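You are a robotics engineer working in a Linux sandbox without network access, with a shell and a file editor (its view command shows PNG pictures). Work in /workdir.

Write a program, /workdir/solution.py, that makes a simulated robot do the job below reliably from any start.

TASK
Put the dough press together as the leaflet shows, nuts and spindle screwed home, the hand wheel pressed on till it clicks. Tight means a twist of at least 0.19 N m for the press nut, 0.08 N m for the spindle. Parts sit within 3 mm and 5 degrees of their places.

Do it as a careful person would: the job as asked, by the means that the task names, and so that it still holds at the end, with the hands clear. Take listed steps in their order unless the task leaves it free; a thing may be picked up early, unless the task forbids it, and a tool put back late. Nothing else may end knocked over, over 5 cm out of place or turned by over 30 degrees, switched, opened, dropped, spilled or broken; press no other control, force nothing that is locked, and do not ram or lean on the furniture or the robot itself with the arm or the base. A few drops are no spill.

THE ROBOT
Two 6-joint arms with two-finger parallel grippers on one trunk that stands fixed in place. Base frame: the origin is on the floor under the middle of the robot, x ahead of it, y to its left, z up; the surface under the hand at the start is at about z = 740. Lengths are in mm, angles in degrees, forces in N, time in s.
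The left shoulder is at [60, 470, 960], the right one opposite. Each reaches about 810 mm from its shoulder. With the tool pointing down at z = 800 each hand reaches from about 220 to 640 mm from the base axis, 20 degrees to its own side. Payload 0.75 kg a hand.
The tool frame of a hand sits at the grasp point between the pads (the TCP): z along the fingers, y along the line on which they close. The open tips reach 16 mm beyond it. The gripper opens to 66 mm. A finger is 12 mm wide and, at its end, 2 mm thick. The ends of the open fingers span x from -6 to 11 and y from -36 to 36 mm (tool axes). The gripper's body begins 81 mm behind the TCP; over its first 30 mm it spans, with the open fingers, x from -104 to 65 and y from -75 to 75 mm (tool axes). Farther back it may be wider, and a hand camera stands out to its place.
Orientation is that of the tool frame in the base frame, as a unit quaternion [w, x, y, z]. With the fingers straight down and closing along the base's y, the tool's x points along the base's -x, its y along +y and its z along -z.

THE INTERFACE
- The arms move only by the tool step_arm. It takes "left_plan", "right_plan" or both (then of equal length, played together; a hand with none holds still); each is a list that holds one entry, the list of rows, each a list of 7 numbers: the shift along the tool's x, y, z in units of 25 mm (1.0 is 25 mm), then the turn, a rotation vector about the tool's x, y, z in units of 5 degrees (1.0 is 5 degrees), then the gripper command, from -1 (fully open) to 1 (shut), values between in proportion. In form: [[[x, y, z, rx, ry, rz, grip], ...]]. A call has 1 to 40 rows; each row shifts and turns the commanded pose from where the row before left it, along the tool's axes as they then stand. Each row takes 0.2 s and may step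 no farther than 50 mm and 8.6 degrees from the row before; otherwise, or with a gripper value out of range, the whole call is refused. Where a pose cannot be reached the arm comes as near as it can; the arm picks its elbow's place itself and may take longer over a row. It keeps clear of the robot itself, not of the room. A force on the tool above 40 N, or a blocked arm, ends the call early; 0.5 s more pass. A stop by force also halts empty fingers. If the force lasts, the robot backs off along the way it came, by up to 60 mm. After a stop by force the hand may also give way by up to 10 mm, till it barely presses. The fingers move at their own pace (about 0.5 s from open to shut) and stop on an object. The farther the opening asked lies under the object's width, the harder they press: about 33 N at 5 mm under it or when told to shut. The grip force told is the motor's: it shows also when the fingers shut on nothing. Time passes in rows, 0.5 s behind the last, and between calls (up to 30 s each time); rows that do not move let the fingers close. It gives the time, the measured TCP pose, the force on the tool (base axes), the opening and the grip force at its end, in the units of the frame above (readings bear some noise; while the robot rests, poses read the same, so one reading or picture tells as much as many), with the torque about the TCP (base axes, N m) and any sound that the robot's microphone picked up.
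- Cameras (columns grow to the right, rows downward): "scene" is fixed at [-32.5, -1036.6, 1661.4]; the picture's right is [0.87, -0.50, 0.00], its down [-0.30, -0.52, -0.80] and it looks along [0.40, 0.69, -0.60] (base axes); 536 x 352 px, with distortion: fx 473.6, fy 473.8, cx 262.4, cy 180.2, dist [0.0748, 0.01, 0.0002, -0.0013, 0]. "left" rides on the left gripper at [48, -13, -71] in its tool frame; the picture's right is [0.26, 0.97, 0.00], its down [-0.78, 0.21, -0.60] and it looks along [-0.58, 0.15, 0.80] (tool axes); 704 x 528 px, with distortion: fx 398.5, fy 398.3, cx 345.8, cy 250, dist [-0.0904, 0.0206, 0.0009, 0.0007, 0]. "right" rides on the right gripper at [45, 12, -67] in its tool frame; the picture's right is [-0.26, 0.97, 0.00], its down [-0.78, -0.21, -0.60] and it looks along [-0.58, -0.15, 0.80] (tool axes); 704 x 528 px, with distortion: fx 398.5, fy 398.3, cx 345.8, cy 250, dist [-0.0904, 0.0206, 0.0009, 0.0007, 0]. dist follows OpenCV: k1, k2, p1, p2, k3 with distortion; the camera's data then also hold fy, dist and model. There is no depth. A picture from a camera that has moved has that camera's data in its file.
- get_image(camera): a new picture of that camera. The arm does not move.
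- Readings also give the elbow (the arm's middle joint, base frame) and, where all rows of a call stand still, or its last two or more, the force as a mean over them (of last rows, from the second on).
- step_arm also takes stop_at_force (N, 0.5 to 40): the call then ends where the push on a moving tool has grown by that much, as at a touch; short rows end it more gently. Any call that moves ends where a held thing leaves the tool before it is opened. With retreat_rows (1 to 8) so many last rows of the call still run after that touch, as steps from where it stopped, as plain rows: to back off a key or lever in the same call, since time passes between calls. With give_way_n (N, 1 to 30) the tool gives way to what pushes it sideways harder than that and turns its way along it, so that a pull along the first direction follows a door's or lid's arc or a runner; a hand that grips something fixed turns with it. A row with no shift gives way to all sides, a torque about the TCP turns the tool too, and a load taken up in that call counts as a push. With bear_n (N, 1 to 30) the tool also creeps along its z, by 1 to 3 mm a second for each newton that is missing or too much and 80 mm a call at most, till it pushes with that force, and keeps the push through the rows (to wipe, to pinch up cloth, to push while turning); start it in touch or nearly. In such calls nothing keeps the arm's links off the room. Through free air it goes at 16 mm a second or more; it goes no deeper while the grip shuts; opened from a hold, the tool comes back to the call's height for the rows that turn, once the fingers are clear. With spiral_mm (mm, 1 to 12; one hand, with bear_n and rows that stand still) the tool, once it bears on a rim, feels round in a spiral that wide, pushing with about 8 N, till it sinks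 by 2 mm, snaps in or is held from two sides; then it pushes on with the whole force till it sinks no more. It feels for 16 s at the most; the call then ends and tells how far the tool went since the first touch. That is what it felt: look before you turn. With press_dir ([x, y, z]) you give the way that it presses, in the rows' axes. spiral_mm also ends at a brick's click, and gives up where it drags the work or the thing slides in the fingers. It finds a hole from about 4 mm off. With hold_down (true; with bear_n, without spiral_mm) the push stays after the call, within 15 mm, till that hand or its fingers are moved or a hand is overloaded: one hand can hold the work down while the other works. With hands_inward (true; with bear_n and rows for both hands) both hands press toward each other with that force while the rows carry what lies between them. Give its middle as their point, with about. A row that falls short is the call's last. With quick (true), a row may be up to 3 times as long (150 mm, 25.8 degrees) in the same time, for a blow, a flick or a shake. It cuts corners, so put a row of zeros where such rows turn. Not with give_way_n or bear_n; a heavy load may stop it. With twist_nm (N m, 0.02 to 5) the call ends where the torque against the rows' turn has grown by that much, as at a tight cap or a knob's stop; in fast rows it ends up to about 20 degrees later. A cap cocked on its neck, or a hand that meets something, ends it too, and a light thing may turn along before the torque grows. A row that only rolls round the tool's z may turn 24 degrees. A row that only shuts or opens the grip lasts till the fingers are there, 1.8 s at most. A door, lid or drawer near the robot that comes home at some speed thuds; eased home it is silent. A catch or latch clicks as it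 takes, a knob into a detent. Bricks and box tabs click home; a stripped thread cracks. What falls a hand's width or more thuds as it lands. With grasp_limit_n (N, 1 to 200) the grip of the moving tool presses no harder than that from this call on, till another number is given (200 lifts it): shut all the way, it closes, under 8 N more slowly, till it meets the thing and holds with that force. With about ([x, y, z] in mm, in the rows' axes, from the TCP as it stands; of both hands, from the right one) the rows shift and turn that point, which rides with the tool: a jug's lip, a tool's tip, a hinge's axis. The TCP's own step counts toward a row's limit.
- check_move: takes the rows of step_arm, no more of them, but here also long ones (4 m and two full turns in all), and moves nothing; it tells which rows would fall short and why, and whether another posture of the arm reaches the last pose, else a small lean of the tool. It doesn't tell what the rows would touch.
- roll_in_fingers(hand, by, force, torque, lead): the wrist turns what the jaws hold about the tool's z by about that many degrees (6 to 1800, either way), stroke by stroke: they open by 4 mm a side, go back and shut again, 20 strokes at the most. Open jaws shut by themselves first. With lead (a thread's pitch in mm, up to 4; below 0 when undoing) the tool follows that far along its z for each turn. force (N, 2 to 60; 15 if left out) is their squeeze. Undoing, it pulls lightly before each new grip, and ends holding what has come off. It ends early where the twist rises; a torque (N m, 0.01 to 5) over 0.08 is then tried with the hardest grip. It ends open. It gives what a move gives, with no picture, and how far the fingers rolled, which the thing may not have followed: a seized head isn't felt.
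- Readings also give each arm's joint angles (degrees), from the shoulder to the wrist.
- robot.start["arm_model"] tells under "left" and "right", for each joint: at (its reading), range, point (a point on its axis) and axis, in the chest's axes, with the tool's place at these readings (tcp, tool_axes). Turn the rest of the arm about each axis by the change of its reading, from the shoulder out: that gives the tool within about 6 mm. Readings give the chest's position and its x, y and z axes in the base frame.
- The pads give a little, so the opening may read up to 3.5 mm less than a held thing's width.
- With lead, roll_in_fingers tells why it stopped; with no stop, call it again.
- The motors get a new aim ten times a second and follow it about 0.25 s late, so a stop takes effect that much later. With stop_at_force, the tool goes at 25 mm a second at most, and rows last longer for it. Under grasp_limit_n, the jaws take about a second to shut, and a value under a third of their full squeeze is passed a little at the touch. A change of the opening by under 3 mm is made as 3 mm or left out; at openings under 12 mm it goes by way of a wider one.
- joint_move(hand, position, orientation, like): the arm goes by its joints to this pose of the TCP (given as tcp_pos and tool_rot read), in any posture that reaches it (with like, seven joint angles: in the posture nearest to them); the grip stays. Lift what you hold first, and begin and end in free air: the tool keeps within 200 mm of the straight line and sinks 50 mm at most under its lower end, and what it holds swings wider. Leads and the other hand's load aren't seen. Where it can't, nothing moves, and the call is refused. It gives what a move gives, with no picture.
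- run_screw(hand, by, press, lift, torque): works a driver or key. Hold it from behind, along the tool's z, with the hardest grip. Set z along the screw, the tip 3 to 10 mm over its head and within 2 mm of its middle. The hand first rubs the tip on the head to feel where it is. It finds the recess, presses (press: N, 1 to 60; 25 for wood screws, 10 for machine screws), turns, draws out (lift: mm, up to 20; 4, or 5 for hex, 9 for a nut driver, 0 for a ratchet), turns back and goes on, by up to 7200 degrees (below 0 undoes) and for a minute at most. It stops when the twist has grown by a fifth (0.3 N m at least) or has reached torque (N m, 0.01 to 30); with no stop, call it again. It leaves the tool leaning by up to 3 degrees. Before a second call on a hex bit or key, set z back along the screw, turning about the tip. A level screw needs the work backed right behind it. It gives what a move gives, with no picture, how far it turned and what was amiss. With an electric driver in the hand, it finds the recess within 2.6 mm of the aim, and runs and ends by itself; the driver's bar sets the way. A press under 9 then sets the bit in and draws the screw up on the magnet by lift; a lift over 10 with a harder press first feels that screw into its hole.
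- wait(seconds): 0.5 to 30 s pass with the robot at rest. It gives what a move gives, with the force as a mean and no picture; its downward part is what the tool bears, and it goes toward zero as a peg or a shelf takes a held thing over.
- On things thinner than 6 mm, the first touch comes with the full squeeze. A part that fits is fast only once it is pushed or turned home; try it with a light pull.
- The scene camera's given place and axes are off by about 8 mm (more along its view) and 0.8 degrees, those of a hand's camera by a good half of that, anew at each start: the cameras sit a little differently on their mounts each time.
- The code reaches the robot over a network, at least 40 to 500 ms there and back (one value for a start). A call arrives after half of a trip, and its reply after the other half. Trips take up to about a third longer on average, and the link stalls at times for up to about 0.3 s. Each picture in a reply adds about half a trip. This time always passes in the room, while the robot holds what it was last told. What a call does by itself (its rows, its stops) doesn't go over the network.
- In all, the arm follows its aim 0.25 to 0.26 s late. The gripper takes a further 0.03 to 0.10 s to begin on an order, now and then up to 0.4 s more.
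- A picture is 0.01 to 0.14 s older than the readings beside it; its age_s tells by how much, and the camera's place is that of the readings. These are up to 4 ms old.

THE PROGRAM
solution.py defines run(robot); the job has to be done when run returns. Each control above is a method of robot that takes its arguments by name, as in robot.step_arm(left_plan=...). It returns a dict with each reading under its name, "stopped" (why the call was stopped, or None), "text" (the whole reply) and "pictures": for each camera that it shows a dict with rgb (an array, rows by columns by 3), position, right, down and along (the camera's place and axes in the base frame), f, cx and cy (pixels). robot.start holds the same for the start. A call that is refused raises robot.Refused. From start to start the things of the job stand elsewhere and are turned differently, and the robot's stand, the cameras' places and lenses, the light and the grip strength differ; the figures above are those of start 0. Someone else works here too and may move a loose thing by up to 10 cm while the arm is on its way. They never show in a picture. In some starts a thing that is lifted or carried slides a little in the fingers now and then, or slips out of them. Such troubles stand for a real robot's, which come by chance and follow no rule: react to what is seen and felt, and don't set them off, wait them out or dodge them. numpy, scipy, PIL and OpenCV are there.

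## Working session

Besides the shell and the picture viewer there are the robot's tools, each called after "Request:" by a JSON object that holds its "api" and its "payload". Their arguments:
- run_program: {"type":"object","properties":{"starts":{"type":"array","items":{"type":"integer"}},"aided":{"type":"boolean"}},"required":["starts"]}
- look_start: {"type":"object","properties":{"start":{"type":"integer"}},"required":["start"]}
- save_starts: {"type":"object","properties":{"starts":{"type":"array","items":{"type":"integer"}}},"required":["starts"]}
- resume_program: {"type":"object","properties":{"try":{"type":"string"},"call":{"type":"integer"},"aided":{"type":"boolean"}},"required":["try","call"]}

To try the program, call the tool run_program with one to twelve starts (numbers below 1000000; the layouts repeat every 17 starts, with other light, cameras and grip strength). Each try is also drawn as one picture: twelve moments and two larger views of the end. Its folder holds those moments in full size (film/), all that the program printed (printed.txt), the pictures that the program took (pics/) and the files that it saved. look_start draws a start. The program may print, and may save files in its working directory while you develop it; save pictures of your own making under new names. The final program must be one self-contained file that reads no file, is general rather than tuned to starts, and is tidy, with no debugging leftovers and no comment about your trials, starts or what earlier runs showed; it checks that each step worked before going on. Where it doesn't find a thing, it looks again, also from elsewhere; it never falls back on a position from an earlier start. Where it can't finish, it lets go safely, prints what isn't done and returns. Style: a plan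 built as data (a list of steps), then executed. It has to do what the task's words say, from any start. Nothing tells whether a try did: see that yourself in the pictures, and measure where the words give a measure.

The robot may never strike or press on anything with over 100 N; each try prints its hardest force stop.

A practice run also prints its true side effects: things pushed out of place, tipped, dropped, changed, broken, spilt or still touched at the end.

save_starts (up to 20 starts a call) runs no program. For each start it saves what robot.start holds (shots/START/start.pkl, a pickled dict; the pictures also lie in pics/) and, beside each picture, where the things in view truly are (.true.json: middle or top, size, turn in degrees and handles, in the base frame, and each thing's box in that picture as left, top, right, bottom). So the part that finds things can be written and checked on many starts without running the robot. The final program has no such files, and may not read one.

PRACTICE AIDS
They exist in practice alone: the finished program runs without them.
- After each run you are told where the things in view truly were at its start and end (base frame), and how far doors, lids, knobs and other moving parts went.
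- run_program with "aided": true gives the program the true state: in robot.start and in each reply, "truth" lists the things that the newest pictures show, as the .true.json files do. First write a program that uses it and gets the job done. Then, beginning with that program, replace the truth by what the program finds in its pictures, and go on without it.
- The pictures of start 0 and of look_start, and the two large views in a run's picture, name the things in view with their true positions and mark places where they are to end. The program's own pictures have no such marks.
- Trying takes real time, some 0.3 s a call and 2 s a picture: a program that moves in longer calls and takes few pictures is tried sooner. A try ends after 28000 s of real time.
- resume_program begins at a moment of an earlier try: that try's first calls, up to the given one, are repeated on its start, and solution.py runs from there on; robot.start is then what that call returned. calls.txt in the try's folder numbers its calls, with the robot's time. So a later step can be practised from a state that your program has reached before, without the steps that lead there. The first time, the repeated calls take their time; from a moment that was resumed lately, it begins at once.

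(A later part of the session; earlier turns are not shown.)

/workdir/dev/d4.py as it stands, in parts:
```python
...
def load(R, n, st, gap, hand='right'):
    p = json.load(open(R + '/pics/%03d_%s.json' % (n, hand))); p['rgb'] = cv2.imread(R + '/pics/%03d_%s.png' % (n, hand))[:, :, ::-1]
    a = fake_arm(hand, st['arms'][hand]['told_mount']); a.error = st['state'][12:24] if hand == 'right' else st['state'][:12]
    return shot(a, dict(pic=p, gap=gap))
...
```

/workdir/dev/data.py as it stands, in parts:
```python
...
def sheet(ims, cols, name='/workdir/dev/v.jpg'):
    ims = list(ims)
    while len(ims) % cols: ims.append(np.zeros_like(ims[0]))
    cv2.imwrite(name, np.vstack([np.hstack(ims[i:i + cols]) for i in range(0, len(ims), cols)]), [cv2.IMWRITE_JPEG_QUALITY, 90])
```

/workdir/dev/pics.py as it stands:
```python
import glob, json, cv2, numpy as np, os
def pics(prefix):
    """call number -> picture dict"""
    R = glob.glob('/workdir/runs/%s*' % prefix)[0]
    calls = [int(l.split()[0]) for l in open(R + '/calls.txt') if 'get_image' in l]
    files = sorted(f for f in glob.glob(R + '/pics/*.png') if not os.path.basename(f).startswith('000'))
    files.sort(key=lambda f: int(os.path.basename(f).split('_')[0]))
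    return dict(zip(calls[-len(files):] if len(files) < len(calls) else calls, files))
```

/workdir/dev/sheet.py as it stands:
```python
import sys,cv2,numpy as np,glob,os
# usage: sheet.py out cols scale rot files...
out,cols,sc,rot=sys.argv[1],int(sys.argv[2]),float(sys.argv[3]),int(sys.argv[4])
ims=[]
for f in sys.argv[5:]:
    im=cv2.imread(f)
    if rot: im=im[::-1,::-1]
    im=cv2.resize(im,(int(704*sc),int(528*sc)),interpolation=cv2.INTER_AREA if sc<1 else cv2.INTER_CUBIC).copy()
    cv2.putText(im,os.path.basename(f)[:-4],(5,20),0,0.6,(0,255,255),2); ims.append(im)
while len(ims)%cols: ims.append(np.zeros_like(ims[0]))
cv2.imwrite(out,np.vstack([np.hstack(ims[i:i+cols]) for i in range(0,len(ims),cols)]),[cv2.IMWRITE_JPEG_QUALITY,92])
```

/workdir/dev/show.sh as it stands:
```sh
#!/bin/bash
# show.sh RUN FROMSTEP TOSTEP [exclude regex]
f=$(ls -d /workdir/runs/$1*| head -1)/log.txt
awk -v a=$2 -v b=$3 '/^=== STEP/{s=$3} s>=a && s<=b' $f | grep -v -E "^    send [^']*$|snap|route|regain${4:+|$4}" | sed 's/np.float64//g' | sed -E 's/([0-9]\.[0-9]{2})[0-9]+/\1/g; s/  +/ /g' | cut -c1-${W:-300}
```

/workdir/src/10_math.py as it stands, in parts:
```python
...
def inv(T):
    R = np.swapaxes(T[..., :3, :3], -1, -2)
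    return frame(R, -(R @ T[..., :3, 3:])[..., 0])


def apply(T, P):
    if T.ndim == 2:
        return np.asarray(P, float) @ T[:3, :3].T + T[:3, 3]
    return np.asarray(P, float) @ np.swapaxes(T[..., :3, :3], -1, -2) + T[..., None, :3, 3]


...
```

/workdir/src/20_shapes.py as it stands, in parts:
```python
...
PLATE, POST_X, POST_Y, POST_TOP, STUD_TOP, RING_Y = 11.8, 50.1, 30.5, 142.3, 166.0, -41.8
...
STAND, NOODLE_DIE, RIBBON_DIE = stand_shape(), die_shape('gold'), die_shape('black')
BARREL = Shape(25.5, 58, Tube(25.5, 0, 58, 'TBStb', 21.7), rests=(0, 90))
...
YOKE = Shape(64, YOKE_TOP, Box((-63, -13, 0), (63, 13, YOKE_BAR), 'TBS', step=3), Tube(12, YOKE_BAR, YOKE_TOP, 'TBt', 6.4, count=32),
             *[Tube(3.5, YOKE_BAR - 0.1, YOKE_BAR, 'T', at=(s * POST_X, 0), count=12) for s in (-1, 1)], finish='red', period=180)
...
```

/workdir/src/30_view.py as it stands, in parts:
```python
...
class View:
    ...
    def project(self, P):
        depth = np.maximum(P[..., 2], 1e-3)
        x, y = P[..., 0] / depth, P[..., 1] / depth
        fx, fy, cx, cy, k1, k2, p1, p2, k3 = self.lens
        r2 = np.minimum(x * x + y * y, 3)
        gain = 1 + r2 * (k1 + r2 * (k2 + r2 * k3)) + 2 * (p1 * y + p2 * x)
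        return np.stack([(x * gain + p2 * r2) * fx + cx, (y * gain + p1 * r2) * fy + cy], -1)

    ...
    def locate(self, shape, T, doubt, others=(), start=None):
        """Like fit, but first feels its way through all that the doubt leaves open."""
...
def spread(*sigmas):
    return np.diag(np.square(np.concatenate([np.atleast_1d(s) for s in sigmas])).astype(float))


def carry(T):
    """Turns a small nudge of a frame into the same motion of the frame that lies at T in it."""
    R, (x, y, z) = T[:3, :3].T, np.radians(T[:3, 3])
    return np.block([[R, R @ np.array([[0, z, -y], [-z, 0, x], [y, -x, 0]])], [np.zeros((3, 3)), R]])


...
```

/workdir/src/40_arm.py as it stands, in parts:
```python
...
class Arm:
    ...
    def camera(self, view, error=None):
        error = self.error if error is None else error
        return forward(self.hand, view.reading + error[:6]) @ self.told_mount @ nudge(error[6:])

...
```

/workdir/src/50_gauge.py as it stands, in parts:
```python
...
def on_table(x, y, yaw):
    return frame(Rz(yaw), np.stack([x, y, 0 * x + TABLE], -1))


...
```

View /workdir/dev/v.jpg

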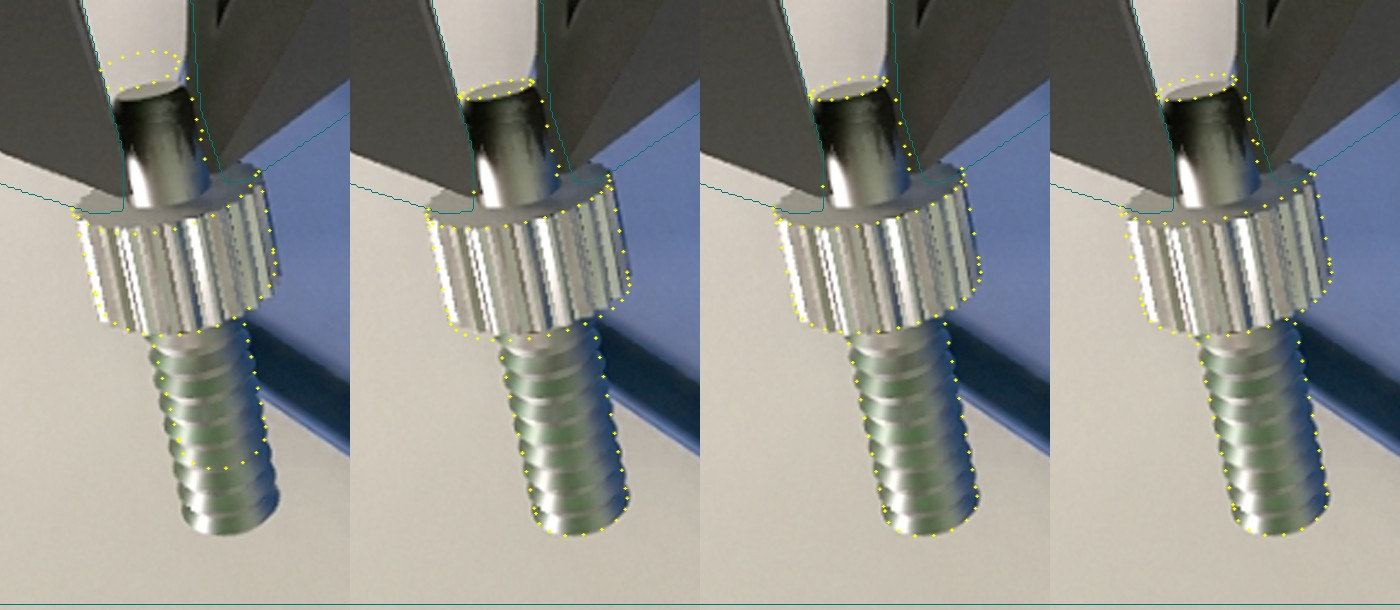

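```bash
cd /workdir/dev; python - <<'E'
import json
for t in json.load(open(__import__('glob').glob('/workdir/shots/0/pics/*scene*.true.json')[0]))['things'][6:]: print(t['name'], t.get('size'), t.get('foot_top_z'), t.get('tilt'))
E
R=$(ls -d ../runs/014_start14*); grep -E "=== STEP|snap" $R/log.txt | awk '/STEP 7/,/STEP 10/' | tr '\n' ' ' | sed 's/  snap//g' | cut -c1-900; python - <<'E'
import cv2,glob,numpy as np
R=glob.glob('/workdir/runs/014_start14*')[0]
fs=sorted(glob.glob(R+'/s*.jpg'))
w=[f for f in fs if 'watch' in f]; a=[f for f in fs if 'aim' in f]
ims=[cv2.imread(f) for f in (w[1],w[6],a[7],a[-1])]
cv2.imwrite('/tmp/a.png',np.hstack([cv2.resize(ims[0][430:760,380:710],None,fx=1.5,fy=1.5),cv2.resize(ims[1][430:760,380:710],None,fx=1.5,fy=1.5),cv2.resize(ims[2][297:792,280:775],None,fx=1,fy=1)]))
E
```

```text
press nut [26.0, 26.0, 15.0] [744.0, 759.0] 0
press nut [26.0, 26.0, 15.0] [740.0, 755.0] 0
spindle [22.0, 22.0, 54.0] [739.0, 770.0] 80
hand wheel [51.0, 51.0, 16.0] [744.0, 760.0] 0
barrel tray [250.0, 280.0, 14.0] [740.0, 754.0] 0
yoke tray [250.0, 280.0, 24.0] [740.0, 764.0] 0
teal t-shirt None None None
=== STEP 7 put the piston in the barrel t 317.7 cpu 48.63 calls 158  s023_piston  s024_piston  s025_held  s026_aim  s027_aim  s028_seated === STEP 8 put the yoke on the studs t 365.6 cpu 51.87 calls 182  s029_yoke  s030_yoke  s031_held  s032_aim  s033_aim  s034_seated === STEP 9 screw the first nut home t 415.9 cpu 55.22 calls 208  s035_first_nut  s036_first_nut  s037_held  s038_aim  s039_aim  s040_watch  s041_watch  s042_watch  s043_watch  s044_watch  s045_watch  s046_watch  s047_watch  s048_watch === STEP 10 screw the second nut home t 575.0 cpu 62.52 calls 285 
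```

View /tmp/a.png

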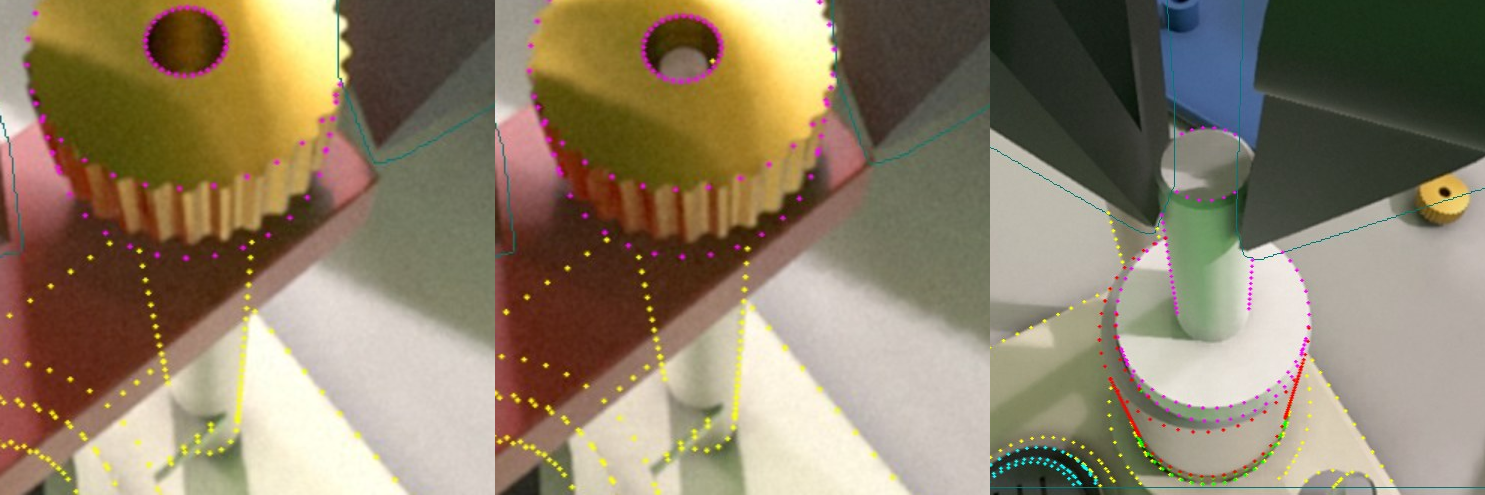

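```bash
cd /workdir/dev; cat > d5.py <<'E'
from data import *
from d4 import load
from pics import pics
import os, sys
from scipy.optimize import minimize
def stand_views(prefix, step, gap, hand, lo=None, hi=None):
    R = glob.glob('/workdir/runs/%s*' % prefix)[0]
    a, b = (pickle.load(open(R + '/state_%02d.pkl' % k, 'rb')) for k in (step, step + 1))
    out = []
    for c, f in pics(prefix).items():
        if a['calls'] < c <= b['calls'] and hand in f:
            v = load(R, int(os.path.basename(f).split('_')[0]), b, gap, hand)
            T = inv(v.arm.camera(v)) @ on_table(*b['state'][24:])
            others = [(s, T @ b['things'][n]['seat']) for n, s in (('barrel', BARREL), ('yoke', YOKE), ('noodle die', NOODLE_DIE)) if b['things'][n]['seat'] is not None]
            m = v.locate(STAND, T, carry(T) @ spread([1.5] * 3, [.4] * 3) @ carry(T).T, others)
            if m.quality > .55 and m.seen > 60: out.append((c, v, m))
    return out
def ring(v, T, at, r, z, a=None):
    a = np.radians(np.arange(0, 360, 6.))
    return v.project(apply(T, np.c_[at[0] + r * np.cos(a), at[1] + r * np.sin(a), 0 * a + z]))
def draw(v, rings, box, sc):
    im = cv2.resize(v.rgb[:, :, ::-1], None, fx=sc, fy=sc, interpolation=cv2.INTER_CUBIC); im = (255 * (im / 255.) ** .7).astype(np.uint8)
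    for k, P in enumerate(rings):
        for p in (P + .5) * sc - .5: cv2.circle(im, tuple((p * 16).round().astype(int).tolist()), 14, [(0, 255, 255), (255, 0, 255), (0, 255, 0), (255, 255, 0), (0, 0, 255)][k % 5], -1, cv2.LINE_AA, 4)
    c = (rings[0].mean(0) * sc).astype(int); im = cv2.copyMakeBorder(im, box, box, box, box, 0)
    return im[c[1] + box // 2 - 40:c[1] + box * 3 // 2 - 40, c[0] + box // 2:c[0] + box * 3 // 2][::-1, ::-1]
if __name__ == '__main__':
    ims = []
    vs = stand_views('014_start14', 10, 34, 'right'); print([(c, round(m.quality, 2), round(m.seen)) for c, v, m in vs])
    for c, v, m in (vs[0], vs[-1]):
        for s in (1, -1):
            at = (s * POST_X, POST_Y)
            ims.append(draw(v, [ring(v, m.pose, at, 13, 168.8), ring(v, m.pose, at, 13, 156.8), ring(v, m.pose, at, 3.3, 168.8)], 480, 3))
    for run in ('014_start14', '014_start7'):
        c, v, m = stand_views(run, 7, 26, 'left')[-1]
        ims.append(draw(v, [ring(v, m.pose, (0, POST_Y), 8, 134), ring(v, m.pose, (0, POST_Y), 21.7, 123.8), ring(v, m.pose, (0, POST_Y), 7, 134.8)], 480, 3))
    sheet(ims, 3)
E
python d5.py
```

```text
[]Traceback (most recent call last):
  File "/workdir/dev/d5.py", line 30, in <module>
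    for c, v, m in (vs[0], vs[-1]):
                    ~~^^^
IndexError: list index out of range
```

View /workdir/dev/v.jpg

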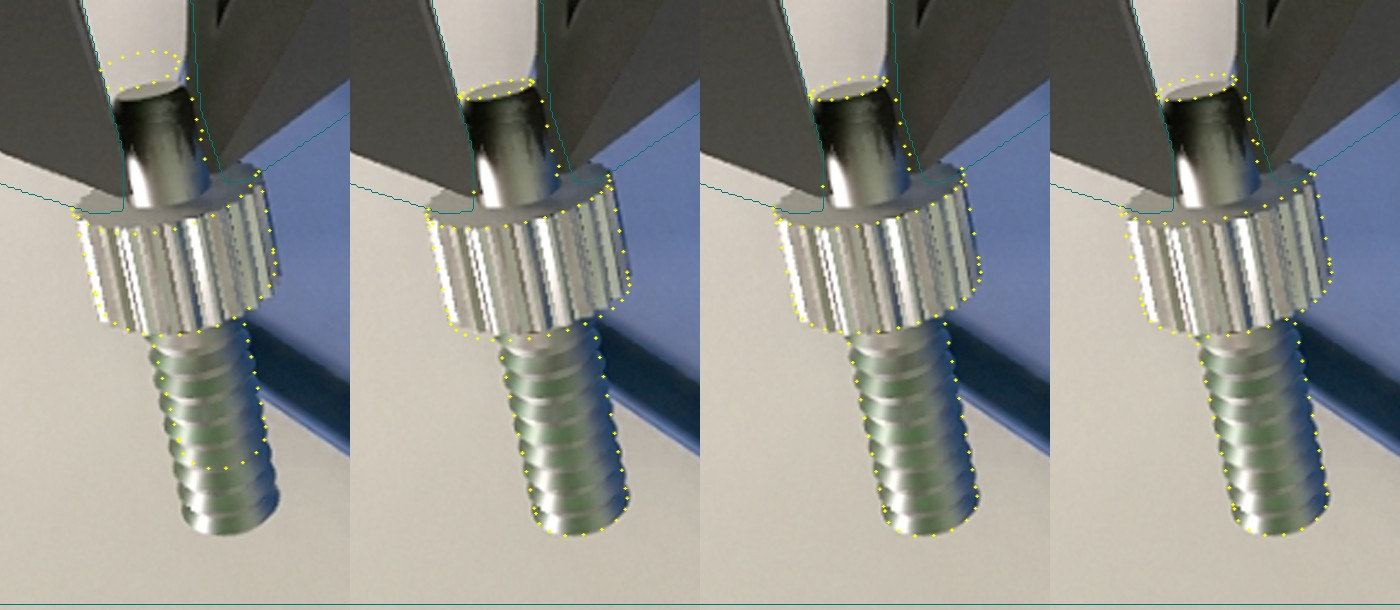

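```bash
cd /workdir/dev; sed -i 's/            if m.quality > .55 and m.seen > 60: out.append((c, v, m))/            if m.quality > .5 and m.seen > 40: out.append((c, v, m))\n            else: print(c, round(m.quality, 2), round(m.seen), end="; ")/' d5.py; python d5.py 2>&1 | tail -5;  W=200 ./show.sh 014_start14 10 10 'creep|tighten|truth|stroke|held' | tail -14
```

```text
287 0.42 34; 289 0.41 28; 296 0.38 32; 298 0.39 104; 300 0.42 85; 312 0.45 244; 318 0.45 243; 324 0.41 243; 330 0.41 240; 336 0.46 241; 342 0.46 237; 348 0.46 244; 380 0.33 132; [(354, 0.52, 233)]
160 0.34 37; 162 0 0; 168 0 0; 268 0 0; 270 0 0; 276 0 0;  watch second nut (0.58, (0.76), (1.35), 80.99) [ 1.02 -1.17 -0.69 0.01 0.06 0. ] z 160.22 tcp [-49.18 30.04 175.84]
 stand right 0.39 196.46 [ 1.82 0.19 0.69 0.07 -0.22 0.08] 2.61
 watch second nut (0.63, (0.70), (1.34), 81.77) [ 1.05 -1.12 -0.87 -0.05 0.01 -0. ] z 159.35 tcp [-48.81 29.74 176. ]
 stand right 0.37 199.43 [ 1.42 0.32 0.37 0.14 -0.2 0.1 ] 1.71
 watch second nut (0.62, (0.69), (1.31), 80.58) [ 0.74 -1.02 -1.02 -0.05 0.08 -0. ] z 158.34 tcp [-49.43 30.32 175.9 ]
 stand right 0.37 194.66 [ 1.45 0.27 0.88 -0.08 -0.19 0.06] 2.5
 watch second nut (0.56, (0.65), (1.21), 81.31) [ 0.86 -1.09 -0.95 0. 0.01 -0. ] z 157.38 tcp [-49.28 30.2 176.37]
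 stand right 0.38 199.63 [ 1.52 0.24 0.6 0.03 -0.17 0.09] 2.02
 watch second nut (0.59, (0.65), (1.24), 81.25) [ 0.91 -1.18 -0.93 0.07 0.05 -0. ] z 156.45 tcp [-48.98 29.52 175.49]
 send 14 725.3 lag [ 0.01 0.11 0.16 -0.15 0.09 -198.04] ['stopped in row 6 (right hand): the torque grew by the amount asked; the commanded pose is now the measured one']
 stand right 0.47 189.85 [ 1.61 0.31 0.38 0.08 -0.24 0.11] 1.78
 watch second nut (0.57, (0.93), (1.50), 80.54) [ 0.38 0.02 0.2 -0.02 0.03 0. ] z 156.65 tcp [-49.37 31.19 174.31]
 stand right 0.26 121.21 [-1.27 -1.89 0.45 -0.26 0.15 -0.12] 3.17
 watch second nut (0.37, (0.88), (1.26), 76.46) [-1.78 -0.97 3.39 0.01 -0.02 -0. ] z 160.04 tcp [-50.3 30.98 213.59]
```

```bash
cd /workdir; R=$(ls -d runs/014_start14*); ls $R | grep -E "^s05|^s06" | tr '\n' ' '; W=330 dev/show.sh 014_start14 9 10 | grep truth | sed -E 's/.*stand \[/[/' | uniq -c; python dev/sheet.py /tmp/a.png 2 1 0 $R/s046_watch.jpg $R/s055_watch.jpg && echo ok
```

```text
s050_second_nut.jpg s051_held.jpg s052_watch.jpg s053_watch.jpg s054_watch.jpg s055_watch.jpg s056_watch.jpg s057_watch.jpg s058_watch.jpg s059_watch.jpg s060_watch.jpg s061_spindle.jpg s062_spindle.jpg s063_spindle.jpg s064_spindle.jpg       9 [348.0, -16.0, 823.0] 157.0
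      1 [346.0, -17.0, 823.0] 159.0
      9 [345.0, -16.0, 823.0] 158.0
      1 [349.0, -16.0, 823.0] 160.0
ok
```

View /tmp/a.png

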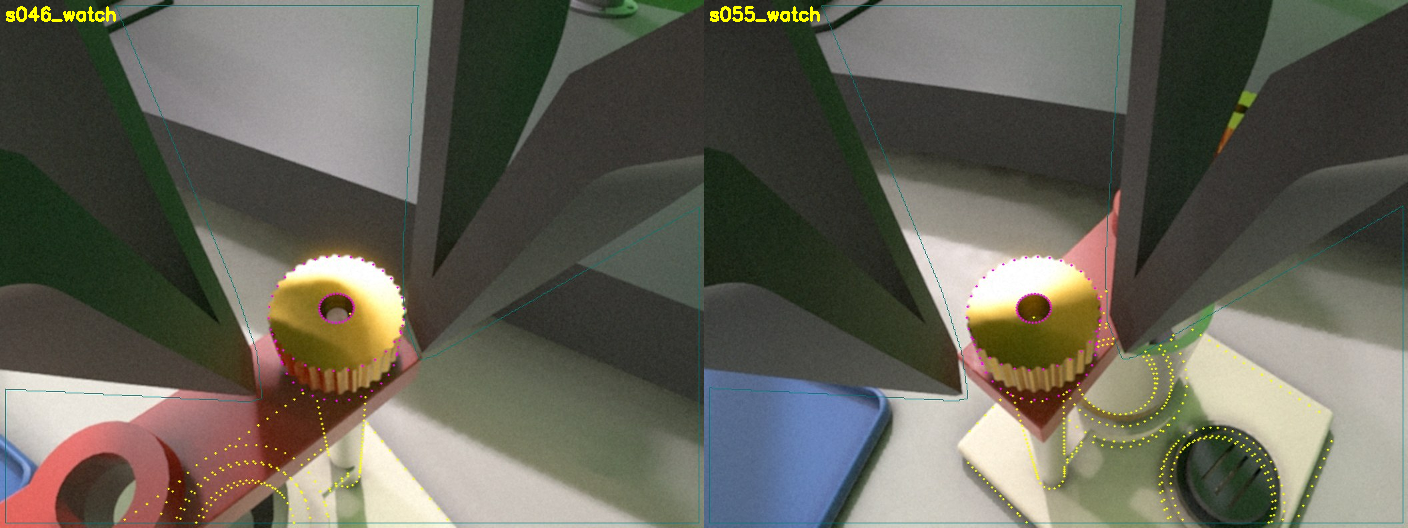

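```bash
cd /workdir/dev; python - <<'E'
import re
s=open('d5.py').read()
s=s.replace("carry(T) @ spread([1.5] * 3, [.4] * 3) @ carry(T).T, others)","carry(T) @ spread([1.] * 3, [.3] * 3) @ carry(T).T + spread(4, 4, .1, .1, .1, 2), others)")
s=s.replace("vs = stand_views('014_start14', 10, 34, 'right')","vs = stand_views('014_start14', 10, 34, 'right')[-6:]")
s=s.replace("for c, v, m in (vs[0], vs[-1]):\n        for s in (1, -1):","for c, v, m in (vs[-2], vs[-1]):\n        for s in (-1,):")
s=s.replace("sheet(ims, 3)","sheet(ims, 4)").replace("480, 3)","380, 2.2)")
open('d5.py','w').write(s)
E
python d5.py 2>&1 | tail -3
```

```text
287 0.38 34; 289 0.45 19; 296 0.33 36; 298 0.49 101; 300 0.46 87; [(330, 0.57, 231), (336, 0.57, 236), (342, 0.59, 230), (348, 0.6, 238), (354, 0.51, 233), (380, 0.54, 118)]
160 0.41 37; 162 0 0; 168 0 0; 268 0 0; 270 0 0; 276 0 0; 
```

View /workdir/dev/v.jpg

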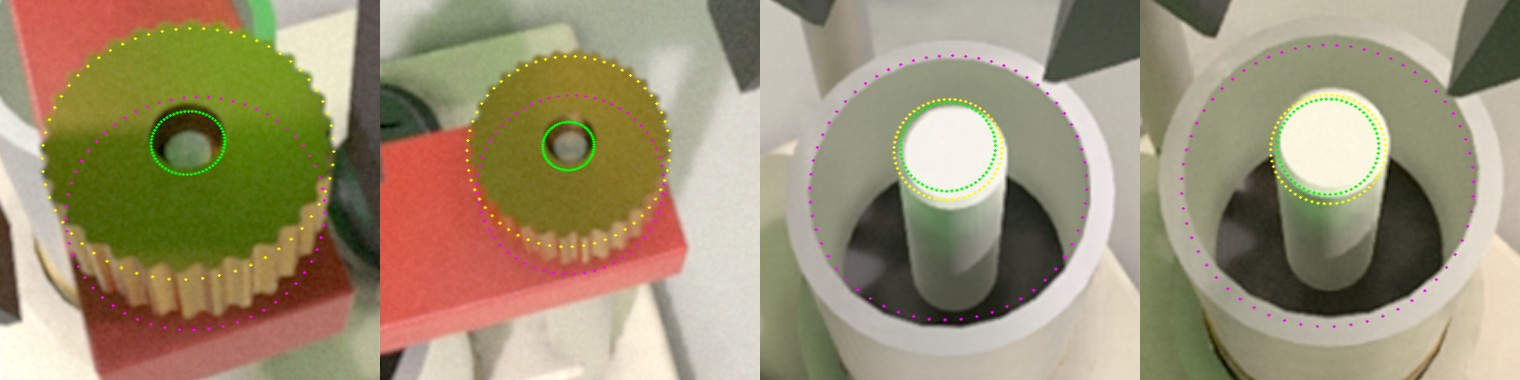

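```bash
cd /workdir; for r in 011_start0 011_start7 014_start2 014_start7 014_start14; do W=170 dev/show.sh $r 4 8 | grep -E "seated|sunk|felt" | sed -E 's/\(|\)//g' | cut -c1-110; done | awk '/seated/' ; W=200 dev/show.sh 014_start14 4 8 | grep -E "sunk|felt|stand|base"; W=220 dev/show.sh 014_start14 10 10 | grep tighten | head -12
```

```text
 seated noodle die 0.89, 0.95, 1.80, 187.14 [ 0.18 0.19 0.43 -0.1 -0.1 0. ]
 seated ribbon die 0.74, 0.87, 1.61, 156.25 [ 0.66 -0.79 2.21 -0.03 -0.01 0.05]
 seated barrel 0.86, 1, 1.86, 155.12 [ 0.46 -0.53 0.88 -0.08 -0.06 -0. ]
 seated piston 0.73, 0.48, 0.67, 60.63 [-1.97 1.52 -1.37 0.03 -0.04 -0. ]
 seated yoke 0.83, 0.93, 1.77, 229.78 [ 0.98 0.42 -1.48 0.24 -0.12 -0.09]
 seated noodle die 0.85, 0.93, 1.78, 188.97 [ 0.14 -0.69 0.18 0.02 -0.03 0. ]
 seated ribbon die 0.81, 0.95, 1.53, 185.06 [ 0.41 -0.19 0.5 0.06 -0.08 0. ]
 seated barrel 0.88, 1, 1.88, 142.64 [ 0.83 0.09 0.87 0.11 -0. -0. ]
 seated piston 0.78, 0.50, 0.73, 60.20 [-0.05 -1.46 0.06 0.18 -0.06 -0. ]
 seated noodle die 0.89, 0.63, 1.50, 181.96 [ 0.11 0.73 0.6 -0.05 -0.02 -0. ]
 seated ribbon die 0.81, 0.82, 1.56, 185.60 [ 0.6 -0.41 0.12 0.08 0.08 -0. ]
 seated barrel 0.83, 1, 1.83, 151.64 [ 0.61 -0.96 0.76 -0.01 0.12 0. ]
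 seated piston 0.74, 0.51, 0.71, 67.84 [-0.48 -0.18 0.24 0.07 0.03 -0. ]
 seated yoke 0.90, 0.91, 1.81, 160.43 [-0.35 -0.47 -0.17 0.04 0. 0.08]
 seated noodle die 0.84, 0.92, 1.77, 177.88 [ 0.14 -0.68 0.08 0.05 0.01 0. ]
 seated ribbon die 0.77, 0.85, 1.48, 185.68 [ 0.43 0.05 0.01 0.01 -0.03 0. ]
 seated barrel 0.83, 1, 1.83, 151.85 [ 0.09 -0.37 0.65 0.13 -0.07 -0. ]
 seated piston 0.72, 0.49, 0.59, 65.20 [-1.92 0.01 -1.46 0.14 -0.05 -0. ]
 seated yoke 0.70, 0.91, 1.61, 224.0 [-0.24 0.36 0.65 0.23 -0.27 -0.49]
 stand left 0.65 222.0 [-0.09 1.7 2.02 -0.05 0.06 0.15] 5.9
 truth [('noodle die', [2.2, 28.1, 88.0])] believed held [ 2.48 28.97 87.56] stand [348.0, -16.0, 823.0] 157.0
 stand left 0.65 208.0 [-0.2 0.54 0.85 0.01 0.03 0.07] 1.38
 truth [('noodle die', [-0.0, 28.2, 78.0])] believed held [-0.06 29.78 77.7 ] stand [348.0, -16.0, 823.0] 157.0
 sunk 4 [-0.2 -0.6 0.58 0.31 0.41 0.29] [-10.7, 20.5, 1.0]
 stand left 0.71 337.0 [-0.07 0.39 0.87 -0.04 0.05 0.15] 1.79
 truth [('noodle die', [-0.8, 30.1, 63.0])] believed held None stand [348.0, -16.0, 823.0] 157.0
 stand left 0.71 238.0 [ 0.55 -0.43 0.77 0. 0.05 0.16] 2.3
 truth [('ribbon die', [1.2, -38.6, 55.0]), ('noodle die', [-0.8, 30.1, 63.0])] believed held [ 1.83 -38.07 54.71] stand [348.0, -16.0, 823.0] 157.0
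 stand left 0.72 222.0 [ 0.56 -0.12 0.73 0.15 0.04 0.07] 1.73
 truth [('ribbon die', [0.4, -44.4, 39.0]), ('noodle die', [-0.8, 30.1, 63.0])] believed held [ 0.45 -43.9 38.43] stand [348.0, -16.0, 823.0] 157.0
 sunk 3.6 [1.69 0.95 2.77 0.25 0.07 0.29] [1.9, -2.8, 7.3]
 sunk 3.6 [ 1.27 1.21 -0.46 0.47 -0.19 0.43] [6.1, -8.1, 11.0]
 stand left 0.68 289.0 [ 0.29 -0.38 1.07 -0. -0.03 0.03] 2.37
 truth [('ribbon die', [-0.8, -41.6, 22.0]), ('noodle die', [-0.8, 30.1, 63.0])] believed held None stand [348.0, -16.0, 823.0] 157.0
 stand left 0.72 186.93 [ 0.22 0.3 0.02 0.03 0.01 -0.01] 0.19
 base noodle die (0.72, (0.76), (1.49), 68.02) [ 0.12 -0.55 0.19 0.12 0.13 -0. ]
 truth [('ribbon die', [-0.8, -41.6, 22.0]), ('noodle die', [-0.8, 30.1, 63.0]), ('press barrel', [1.9, 31.2, 127.0])] believed held [ 2.19 31.94 127.76] stand [348.0, -16.0, 823.0] 157.0
 stand left 0.71 195.97 [ 0.03 0.26 0.07 0.05 0.02 -0.06] 0.19
 base noodle die (0.69, (0.61), (1.31), 67.69) [ 0.07 -0.54 0.21 0.13 0.14 -0. ]
 truth [('ribbon die', [-0.8, -41.6, 22.0]), ('noodle die', [-0.8, 30.1, 63.0]), ('press barrel', [-1.2, 31.0, 113.0])] believed held [ -0.53 31.74 113.35] stand [348.0, -16.0, 823.0] 157.0
 sunk 5 [ 2.23 -1.27 4.99 -0.11 -0.12 0.25] [-0.5, 1.1, 5.0]
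 sunk 5 [ 2.72 -0.98 1.17 -0.25 -0.45 0.32] [4.6, -8.4, 13.7]
 stand left 0.72 182.0 [ 0.25 -0.2 0.03 0. -0.04 0. ] 0.14
 truth [('ribbon die', [-0.8, -41.6, 22.0]), ('noodle die', [-0.8, 30.1, 63.0]), ('press barrel', [0.1, 30.5, 95.0])] believed held None stand [348.0, -16.0, 823.0] 157.0
 stand left 0.74 98.0 [ 0.17 -0.15 -0.08 -0. -0.03 -0.01] 0.07
 base barrel (0.76, 1, 1.76, 76.24) [ 0.21 -0.32 0.13 0.18 0.07 -0. ]
 truth [('ribbon die', [-0.8, -41.6, 22.0]), ('noodle die', [-0.8, 30.1, 63.0]), ('press barrel', [0.1, 30.5, 95.0]), ('piston', [0.9, 28.6, 182.0])] believed held [ 1.58 29.86 184.69] stand [348.0, -
 stand left 0.74 129.47 [-0.02 -0.05 -0.11 0.02 -0.02 0.04] 0.12
 base barrel (0.73, 1, 1.73, 78.73) [ 0.16 -0.37 0.17 0.21 0.03 -0. ]
 truth [('ribbon die', [-0.8, -41.6, 22.0]), ('noodle die', [-0.8, 30.1, 63.0]), ('press barrel', [0.1, 30.5, 95.0]), ('piston', [2.3, 30.3, 158.0])] believed held [ 3.13 31.39 159.92] stand [348.0, -
 sunk 49 [ 0.39 -0.29 43.69 0.01 0.36 -0.2 ] [9.8, -17.2, 1.9]
 sunk 49 [-1.18 0.82 -1.61 0. 0.26 -0.51] [8.9, -17.0, -0.4]
 stand left 0.65 109.68 [ 0.14 -0.48 -0.07 -0.04 -0.05 0.03] 0.27
 truth [('ribbon die', [-0.8, -41.6, 22.0]), ('noodle die', [0.5, 29.5, 63.0]), ('press barrel', [0.9, 28.6, 95.0]), ('piston', [1.8, 29.0, 103.0])] believed held None stand [348.0, -16.0, 823.0] 157.
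 stand right 0.67 159.3 [ 0.01 0.76 0.36 0.02 -0.03 -0.04] 0.84
 stand right 0.68 125.19 [ 0.2 0.55 0.62 0.03 -0.02 -0.01] 0.97
 sunk 23.7 [ 0.3 -0.51 17.95 0.35 0.09 -0.72] [-1.1, -2.6, 2.0]
 sunk 23.7 [ 0.13 -0.44 0.61 0.11 0.17 -0.82] [1.9, 2.3, 8.5]
 stand right 0.54 139.44 [-0.02 0.41 -0.43 0.06 -0.04 -0.01] 0.41
 tighten 0 twist 0.04 rolled -98.5 lag [ 0.02 -0.15 0.29 -0.1 -0.45 -2.63] 24.3 
 tighten 1 twist 0.15 rolled -97.0 lag [-0.01 -0.07 0.13 -0.06 -0.32 -2.98] 24.3 
 tighten 2 twist 0.21 rolled -95.5 lag [-0. -0.07 0.15 -0.12 -0.33 -3.41] 24.1 
 tighten 3 twist 0.22 rolled -94.0 lag [-0.02 -0.02 0.05 -0.08 -0.23 -3.63] 24.1 
 tighten 4 twist 0.26 rolled -92.5 lag [ 0.04 -0.14 0.27 -0.18 -0.45 -3.51] 24.1 
 tighten 5 twist 0.31 rolled -91.0 lag [ 0.05 -0.01 0.04 -0.19 -0.19 -4.04] 24.1 
 tighten 6 twist 0.35 rolled -89.5 lag [ 0.01 -0.05 0.11 -0.1 -0.27 -4.27] 24.1 
 tighten 7 twist 0.37 rolled -88.0 lag [ 0.02 -0.13 0.25 -0.12 -0.42 -4.45] 24.1 
 tighten 8 twist 0.39 rolled -86.5 lag [ 0.04 -0.11 0.22 -0.17 -0.39 -4.58] 24.1 
 tighten 9 twist 0.44 rolled -85.0 lag [ 0.02 -0.06 0.13 -0.12 -0.29 -4.8 ] 24.3 
 tighten 10 twist 0.42 rolled -79.0 lag [-0.13 -0.07 0.15 -0.05 -0.34 -4.71] 24.5 
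 tighten 11 twist 0.15 rolled -73.0 lag [-0.29 -0.07 0.18 -0.08 -0.23 -3.07] 24.3 
```

```bash
cd /workdir; for r in 014_start2 014_start7 014_start14; do W=230 dev/show.sh $r 3 3 'creep|  pull|search|  stand'; done; W=250 dev/show.sh 014_start14 1 2 'creep|search|  stand' | sed -E 's/\], /] /g' | cut -c1-200
```

```text
=== STEP 3 slide the stand within reach t 101.2 cpu 36.86 calls 59
 stand [492.42 -38.17 245.29] 398.05
 slide plan 49.9 [('r', 1, [-155.0, -40.0], [390.0, -100.0, 187.0]), ('l', 1, [-68.0, 145.0], [326.0, -22.0, 117.0])] 4.93
 send 5 145.0 lag [ 0.28 1.75 -0.09 -0.38 0.41 0.46] ['stopped in row 5 (right hand): the held thing left the tool; the commanded pose is now the measured one']
 predicted [406.88 -82.16 178.81]
 stand [437.4 -71.37 207.42] 230.0
 slide plan 35.06 [('l', 1, [-112.0, 114.0], [352.0, -19.0, 137.0]), ('l', 1, [-18.0, 36.0], [330.0, 3.0, 123.0])] 0.0
 send 5 183.4 lag [-0.49 4.89 -5.32 -0.15 3. -0.05] ['stopped in row 3 (left hand): the held thing left the tool; the commanded pose is now the measured one']
 predicted [420.97 -50.92 178.72]
 stand [424.75 -62.8 198.45] 191.65
 slide plan 20.92 [('l', 1, [-110.0, 116.0], [333.0, -9.0, 132.0])] 0.65
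 send 5 216.9 lag [-0.5 4.25 -3.41 0.43 1.68 -0.74] ['stopped in row 3 (left hand): the held thing left the tool; the commanded pose is now the measured one']
 predicted [402.13 -44.7 168.98]
 stand [411.2 -52.88 188.47] 148.28
 slide plan 20.26 [('l', 1, [-108.0, 118.0], [312.0, 6.0, 127.0])] 0.0
 send 5 253.1 lag [ 0.04 2.02 0.1 -0.65 0.11 0.03] ['stopped in row 5 (left hand): the held thing left the tool; the commanded pose is now the measured one']
 predicted [363.84 -27.22 150.7 ]
 stand [380.56 -25.84 164.76] 56.73
 slide plan 18.66 [('l', 1, [-53.0, 60.0], [328.0, 4.0, 135.0])] 0.0
 predicted [333.62 6.17 135.01]
 stand [336.9 3.4 137.81] 0.0
=== STEP 3 slide the stand within reach t 110.6 cpu 37.54 calls 59
 stand [408.05 27.61 286.98] 252.95
 slide plan 60.04 [('r', 1, [-85.0, -61.0], [369.0, -14.0, 236.0]), ('l', 1, [-107.0, 74.0], [313.0, 24.0, 172.0])] 1.71
 loose first nut (0.71, (0.90), (1.62), 70.39) [ 0.94 -0.49 -1.04 0.1 -0.03 0.01]
 loose first nut (0.65, (0.92), (1.57), 73.78) [-0.08 -0.07 0.27 0.07 -0.08 -0. ]
 closed first nut 24.2 31.0 [ 0.59 0.26 -1.23 0.09 -0.25 0.51]
 held first nut 0.59 58.66 [-0.09 -0.2 -0.07 0.75 -0.58 0. ]
 best turn 9.31 330
 held first nut 0.58 60.67 [ 0.17 -0.08 0.01 0.22 -0.2 -0. ]
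 set down [ 0.47 0.12 -1.3 0.09 -0.14 -0.35]
 loose first nut (0.72, (0.90), (1.63), 71.50) [-1.03 -0.13 1.99 0.03 -0.03 -0. ]
 predicted [373.13 -16.91 234.17]
 stand [362.2 -12.21 248.75] 154.32
 slide plan 35.06 [('r', 1, [-25.0, -32.0], [351.0, -43.0, 236.0]), ('l', 1, [-104.0, 121.0], [301.0, 31.0, 160.0])] 0.0
 predicted [350.07 -41.65 235.69]
 stand [352.94 -38.49 235.29] 112.35
 slide plan 20.26 [('l', 1, [-105.0, 121.0], [302.0, 34.0, 159.0])] 0.0
 send 5 266.7 lag [-0.31 2.38 -0.18 0.36 0.28 -0.26] ['stopped in row 5 (left hand): the held thing left the tool; the commanded pose is now the measured one']
 predicted [344.51 -4.36 216.3 ]
 stand [347.08 -30.99 231.19] 102.91
 slide plan 19.66 [('l', 1, [-85.0, 99.0], [310.0, 29.0, 168.0])] 0.0
 send 5 303.3 lag [ 0.01 2.39 -0.49 0.61 0.66 -0.47] ['stopped in row 5 (left hand): the held thing left the tool; the commanded pose is now the measured one']
 predicted [336.32 1.54 206.13]
 stand [334.73 -17.03 221.78] 81.92
 slide plan 19.16 [('l', 1, [-67.0, 81.0], [306.0, 29.0, 169.0])] 0.0
 send 5 346.8 lag [-0.08 2.34 -0.59 0.1 0.58 0.03] ['stopped in row 5 (left hand): the held thing left the tool; the commanded pose is now the measured one']
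 predicted [324.86 30.3 172.92]
 stand [305.02 22.67 193.89] 34.81
 slide plan 23.69 [('l', 1, [-24.0, 32.0], [293.0, 38.0, 173.0])] 5.82
 predicted [289.82 36.04 172.68]
 stand [288.21 37.83 179.59] 14.24
=== STEP 3 slide the stand within reach t 107.4 cpu 35.53 calls 59
 stand [444.83 15.41 110.73] 192.23
 slide plan 42.31 [('r', 1, [-137.0, -82.0], [317.0, -13.0, 166.0])] 12.59
 send 5 155.8 lag [-0.75 3.22 -2.53 -0.3 1.79 0.13] ['stopped in row 3 (right hand): the held thing left the tool; the commanded pose is now the measured one']
 predicted [299.27 -15.39 155.42]
 stand [356.22 -5.26 157.8 ] 20.41
=== STEP 1 look over the left side t 30.8 cpu 2.67 calls 20
 find left tray [([499.0, 279.0, 738.0] 0.7, 0.92, 4.85, 233.0), ([499.0, 279.0, 738.0] 0.7, 0.91, 4.85, 233.0), ([499.0, 279.0, 738.0] 0.7, 0.91, 4.85, 233.0)]
 find noodle die [([406.0, 190.0, 743.0] 0.78, 0.95, 1.73, 156.57), ([405.0, 188.0, 743.0] 0.72, 0.93, 1.65, 160.83), ([405.0, 187.0, 743.0] 0.68, 0.93, 1.61, 165.32)]
 find ribbon die [([530.0, 320.0, 743.0] 0.74, 0.91, 1.65, 132.89), ([530.0, 319.0, 742.0] 0.68, 0.94, 1.61, 143.18), ([530.0, 317.0, 742.0] 0.67, 0.93, 1.59, 135.7)]
 find piston [([387.0, 284.0, 745.0] 0.65, 0.96, 1.61, 89.54), ([389.0, 284.0, 743.0] 0.68, 0.96, 1.59, 69.72), ([389.0, 286.0, 743.0] 0.66, 0.96, 1.59, 80.4)]
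 find barrel [([495.0, 181.0, 744.0] 0.78, 1.0, 1.78, 126.64), ([494.0, 180.0, 744.0] 0.78, 1.0, 1.78, 122.31), ([497.0, 180.0, 742.0] 0.7, 1.0, 1.7, 96.55)]
=== STEP 2 look over the right side t 65.5 cpu 14.92 calls 40
 find right tray [([523.0, -279.0, 741.0] 0.64, 0.79, 4.78, 189.0), ([521.0, -276.0, 740.0] 0.48, 0.76, 4.74, 223.0), ([517.0, -277.0, 741.0] 0.67, 0.78, 4.6, 225.0)]
 find yoke [([597.0, -263.0, 743.0] 0.77, 0.96, 1.73, 138.05), ([597.0, -264.0, 744.0] 0.76, 0.96, 1.72, 139.18), ([601.0, -262.0, 742.0] 0.76, 0.96, 1.72, 117.03)]
 find hand wheel [([512.0, -359.0, 741.0] 0.78, 0.83, 1.53, 106.55), ([513.0, -360.0, 741.0] 0.76, 0.8, 1.53, 111.32), ([514.0, -359.0, 742.0] 0.67, 0.83, 1.47, 68.5)]
 find first nut [([320.0, -192.0, 741.0] 0.62, 0.92, 1.55, 42.12), ([442.0, -124.0, 741.0] 0.51, 0.88, 1.39, 40.67), ([443.0, -124.0, 742.0] 0.52, 0.87, 1.39, 42.21)]
 find second nut [([442.0, -124.0, 741.0] 0.51, 0.88, 1.39, 40.67), ([443.0, -124.0, 742.0] 0.52, 0.87, 1.39, 42.21), ([442.0, -124.0, 742.0] 0.53, 0.85, 1.38, 33.8)]
 find spindle [([432.0, -338.0, 749.0] 0.59, 0.9, 1.39, 36.49), ([429.0, -337.0, 748.0] 0.47, 0.93, 1.37, 54.35), ([376.0, -358.0, 748.0] 0.48, 0.88, 1.29, 38.12)]
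 find socket [([523.0, -217.0, 742.0] 0.75, 1.0, 1.75, 36.37), ([519.0, -218.0, 742.0] 0.74, 1.0, 1.74, 43.3), ([521.0, -219.0, 742.0] 0.74, 1.0, 1.74, 42.26)]
```

```bash
cd /workdir; W=170 dev/show.sh 014_start2 3 3 'search|  stand|plan|predicted' | sed -n '1,26p'; W=170 dev/show.sh 014_start7 3 3 'search|  stand|plan|predicted|loose|held f|closed|best|set down' | sed -n '6,38p'
```

```text
=== STEP 3 slide the stand within reach t 101.2 cpu 36.86 calls 59
 stand [492.42 -38.17 245.29] 398.05
 creep 0 [-0.05 -0.46 0.03]
 pull miss [-10.63 2.23 1.22] lead [0. 0. 0. 0. 0. 0.] 13.8 [22.2, 14.8, 0.6]
 pull miss [-12.34 9.37 1.77] lead [ 0.48 -0.5 0.53 0.24 0.61 -0.33] 13.8 [20.7, 12.4, -0.8]
 pull miss [-11.94 14.24 2.3 ] lead [ 1.46 -0.81 0.76 0.1 0.97 0.33] 13.8 [22.7, 11.3, 0.2]
 pull miss [-11.04 14.08 2.42] lead [ 2.66 -0.91 0.64 0.2 1.15 0.02] 13.8 [22.1, 5.5, 0.3]
 pull miss [-7.61 10.32 2.43] lead [ 3.13 -1.01 0.57 0.69 1.03 -0.49] 13.6 [21.7, 5.2, 0.0]
 send 5 145.0 lag [ 0.28 1.75 -0.09 -0.38 0.41 0.46] ['stopped in row 5 (right hand): the held thing left the tool; the commanded pose is now the measured one']
 pull miss [ 27.09 -14.92 5.52] lead [ 3.51 -1.12 0.54 0.65 0.83 -0.47] 0.0 [-3.8, -4.9, -0.1]
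 stand [437.4 -71.37 207.42] 230.0
 creep 0 [ 0.1 1.01 -9.93]
 pull miss [-5.84 5.67 -3.4 ] lead [0. 0. 0. 0. 0. 0.] 13.8 [16.6, -28.1, 2.2]
 pull miss [-2.03 2.35 -0.98] lead [ 0.05 -0.33 0.58 0.34 0.96 -0.43] 13.6 [15.6, -26.9, -0.1]
 send 5 183.4 lag [-0.49 4.89 -5.32 -0.15 3. -0.05] ['stopped in row 3 (left hand): the held thing left the tool; the commanded pose is now the measured one']
 pull miss [-5.87 2.48 17.8 ] lead [ 0.08 -0.59 1.14 0.34 0.85 -0.4 ] 0.0 [-5.4, 10.5, 0.2]
 stand [424.75 -62.8 198.45] 191.65
 creep 0 [0.02 0.01 1.34]
 pull miss [-3.69 4.09 2.38] lead [0. 0. 0. 0. 0. 0.] 13.8 [15.9, -26.2, -3.4]
 pull miss [-1.86 1.09 3.63] lead [ 0.06 -0.63 0.76 0.02 0.29 0.16] 13.6 [13.8, -24.3, -0.7]
 send 5 216.9 lag [-0.5 4.25 -3.41 0.43 1.68 -0.74] ['stopped in row 3 (left hand): the held thing left the tool; the commanded pose is now the measured one']
 pull miss [-1.99 0.85 15.41] lead [ 0.18 -0.93 0.77 -0.35 0.88 0.78] 0.0 [-0.6, 2.3, -0.6]
 stand [411.2 -52.88 188.47] 148.28
 creep 0 [-0.47 -0.33 -0.32]
 pull miss [-4.98 4.45 3.02] lead [0. 0. 0. 0. 0. 0.] 13.8 [14.7, -25.8, -2.9]
 pull miss [-3.04 0.05 3.75] lead [ 0.08 -0.62 0.61 0.21 0.65 -0.21] 13.8 [12.5, -23.9, -4.1]
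 creep 0.5 [ 0.32 0.38 -1.13]
 creep 0 [-0.28 1.6 0.76]
 pull miss [-8.08 -2.78 2.72] lead [0. 0. 0. 0. 0. 0.] 13.6 [20.3, 21.6, -2.1]
 pull miss [-8.37 3.5 2.84] lead [ 0.23 -0.75 0.92 0.08 0.33 -0.09] 13.7 [20.9, 20.5, -5.3]
 pull miss [-8.56 7.98 2.64] lead [ 0.74 -1.19 1.35 0.09 0.38 -0.19] 13.9 [20.5, 18.1, -5.7]
 pull miss [-9.25 9.76 2.45] lead [ 1.45 -1.31 1.23 0.08 0.56 -0.06] 13.7 [20.7, 14.2, -4.5]
 pull miss [-9.11 10.22 2.55] lead [ 2.29 -1.38 1.11 0.05 0.55 0.29] 13.6 [20.6, 12.1, -5.7]
 pull miss [-8.61 9.31 2.54] lead [ 3.06 -1.46 1.01 0.51 0.4 -0.17] 13.7 [21.9, 9.9, -6.1]
 pull miss [-6.3 7.07 2.34] lead [ 3.66 -1.53 0.85 0.59 0.42 -0.36] 13.9 [20.3, 7.8, -6.9]
 pull miss [-1.87 4.63 2.24] lead [ 3.98 -1.64 0.84 0.64 0.21 -0.27] 13.7 [20.3, 7.2, -7.6]
 stand [362.2 -12.21 248.75] 154.32
 creep 0 [ 0.65 0.29 -0.49]
 pull miss [-5.43 -6.25 1.67] lead [0. 0. 0. 0. 0. 0.] 13.7 [15.3, 21.7, -5.7]
 pull miss [-1.47 -1.95 1.67] lead [ 0.04 -0.74 0.93 -0.09 0.19 0.14] 13.6 [15.9, 20.7, -8.0]
 pull miss [-0.51 -1.75 1.38] lead [ 0.04 -0.98 0.99 -0.12 0.7 0.03] 13.7 [16.2, 20.3, -7.6]
 pull miss [1.26 0.04 1.18] lead [-0.01 -1.21 1.12 -0.09 0.9 -0.27] 13.7 [15.5, 20.1, -8.9]
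 stand [352.94 -38.49 235.29] 112.35
 creep 0 [ 0.87 0.88 -0.29]
 pull miss [-4.43 4.15 2.27] lead [0. 0. 0. 0. 0. 0.] 13.6 [12.8, -26.0, 0.2]
 send 5 266.7 lag [-0.31 2.38 -0.18 0.36 0.28 -0.26] ['stopped in row 5 (left hand): the held thing left the tool; the commanded pose is now the measured one']
 pull miss [ 1.29 -7.73 16.33] lead [ 0.16 -0.46 0.36 -0.21 0.82 0.26] 0.0 [2.0, -3.6, 0.1]
 stand [347.08 -30.99 231.19] 102.91
 creep 0 [-1.7 1.23 -1.83]
 pull miss [-3.41 4.99 3.38] lead [0. 0. 0. 0. 0. 0.] 13.9 [14.1, -27.0, -4.3]
 pull miss [1.33 1.89 3.28] lead [ 0.04 -0.64 0.62 0.03 0.55 -0.05] 13.7 [12.7, -25.7, -5.5]
 send 5 303.3 lag [ 0.01 2.39 -0.49 0.61 0.66 -0.47] ['stopped in row 5 (left hand): the held thing left the tool; the commanded pose is now the measured one']
 pull miss [ 3.6 -4.64 9.76] lead [-0.05 -0.86 0.56 -0.08 1.04 0.01] 0.0 [1.2, -3.0, 1.0]
 stand [334.73 -17.03 221.78] 81.92
 creep 0 [0.91 0.47 0.94]
 pull miss [-3.7 5.39 2.78] lead [0. 0. 0. 0. 0. 0.] 13.7 [12.5, -26.0, -3.2]
 pull miss [2.18 2.71 2.95] lead [ 0.09 -0.64 0.68 -0.15 0.48 -0.1 ] 13.6 [9.2, -23.5, -6.8]
 pull miss [3.85 1.88 3.08] lead [-0.11 -0.9 0.7 -0.04 0.92 -0.2 ] 13.7 [10.8, -25.2, -5.9]
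 pull miss [4.94 1.85 3. ] lead [-0.38 -1.1 0.68 -0.03 1.14 -0.09] 13.7 [7.8, -25.0, -6.7]
```

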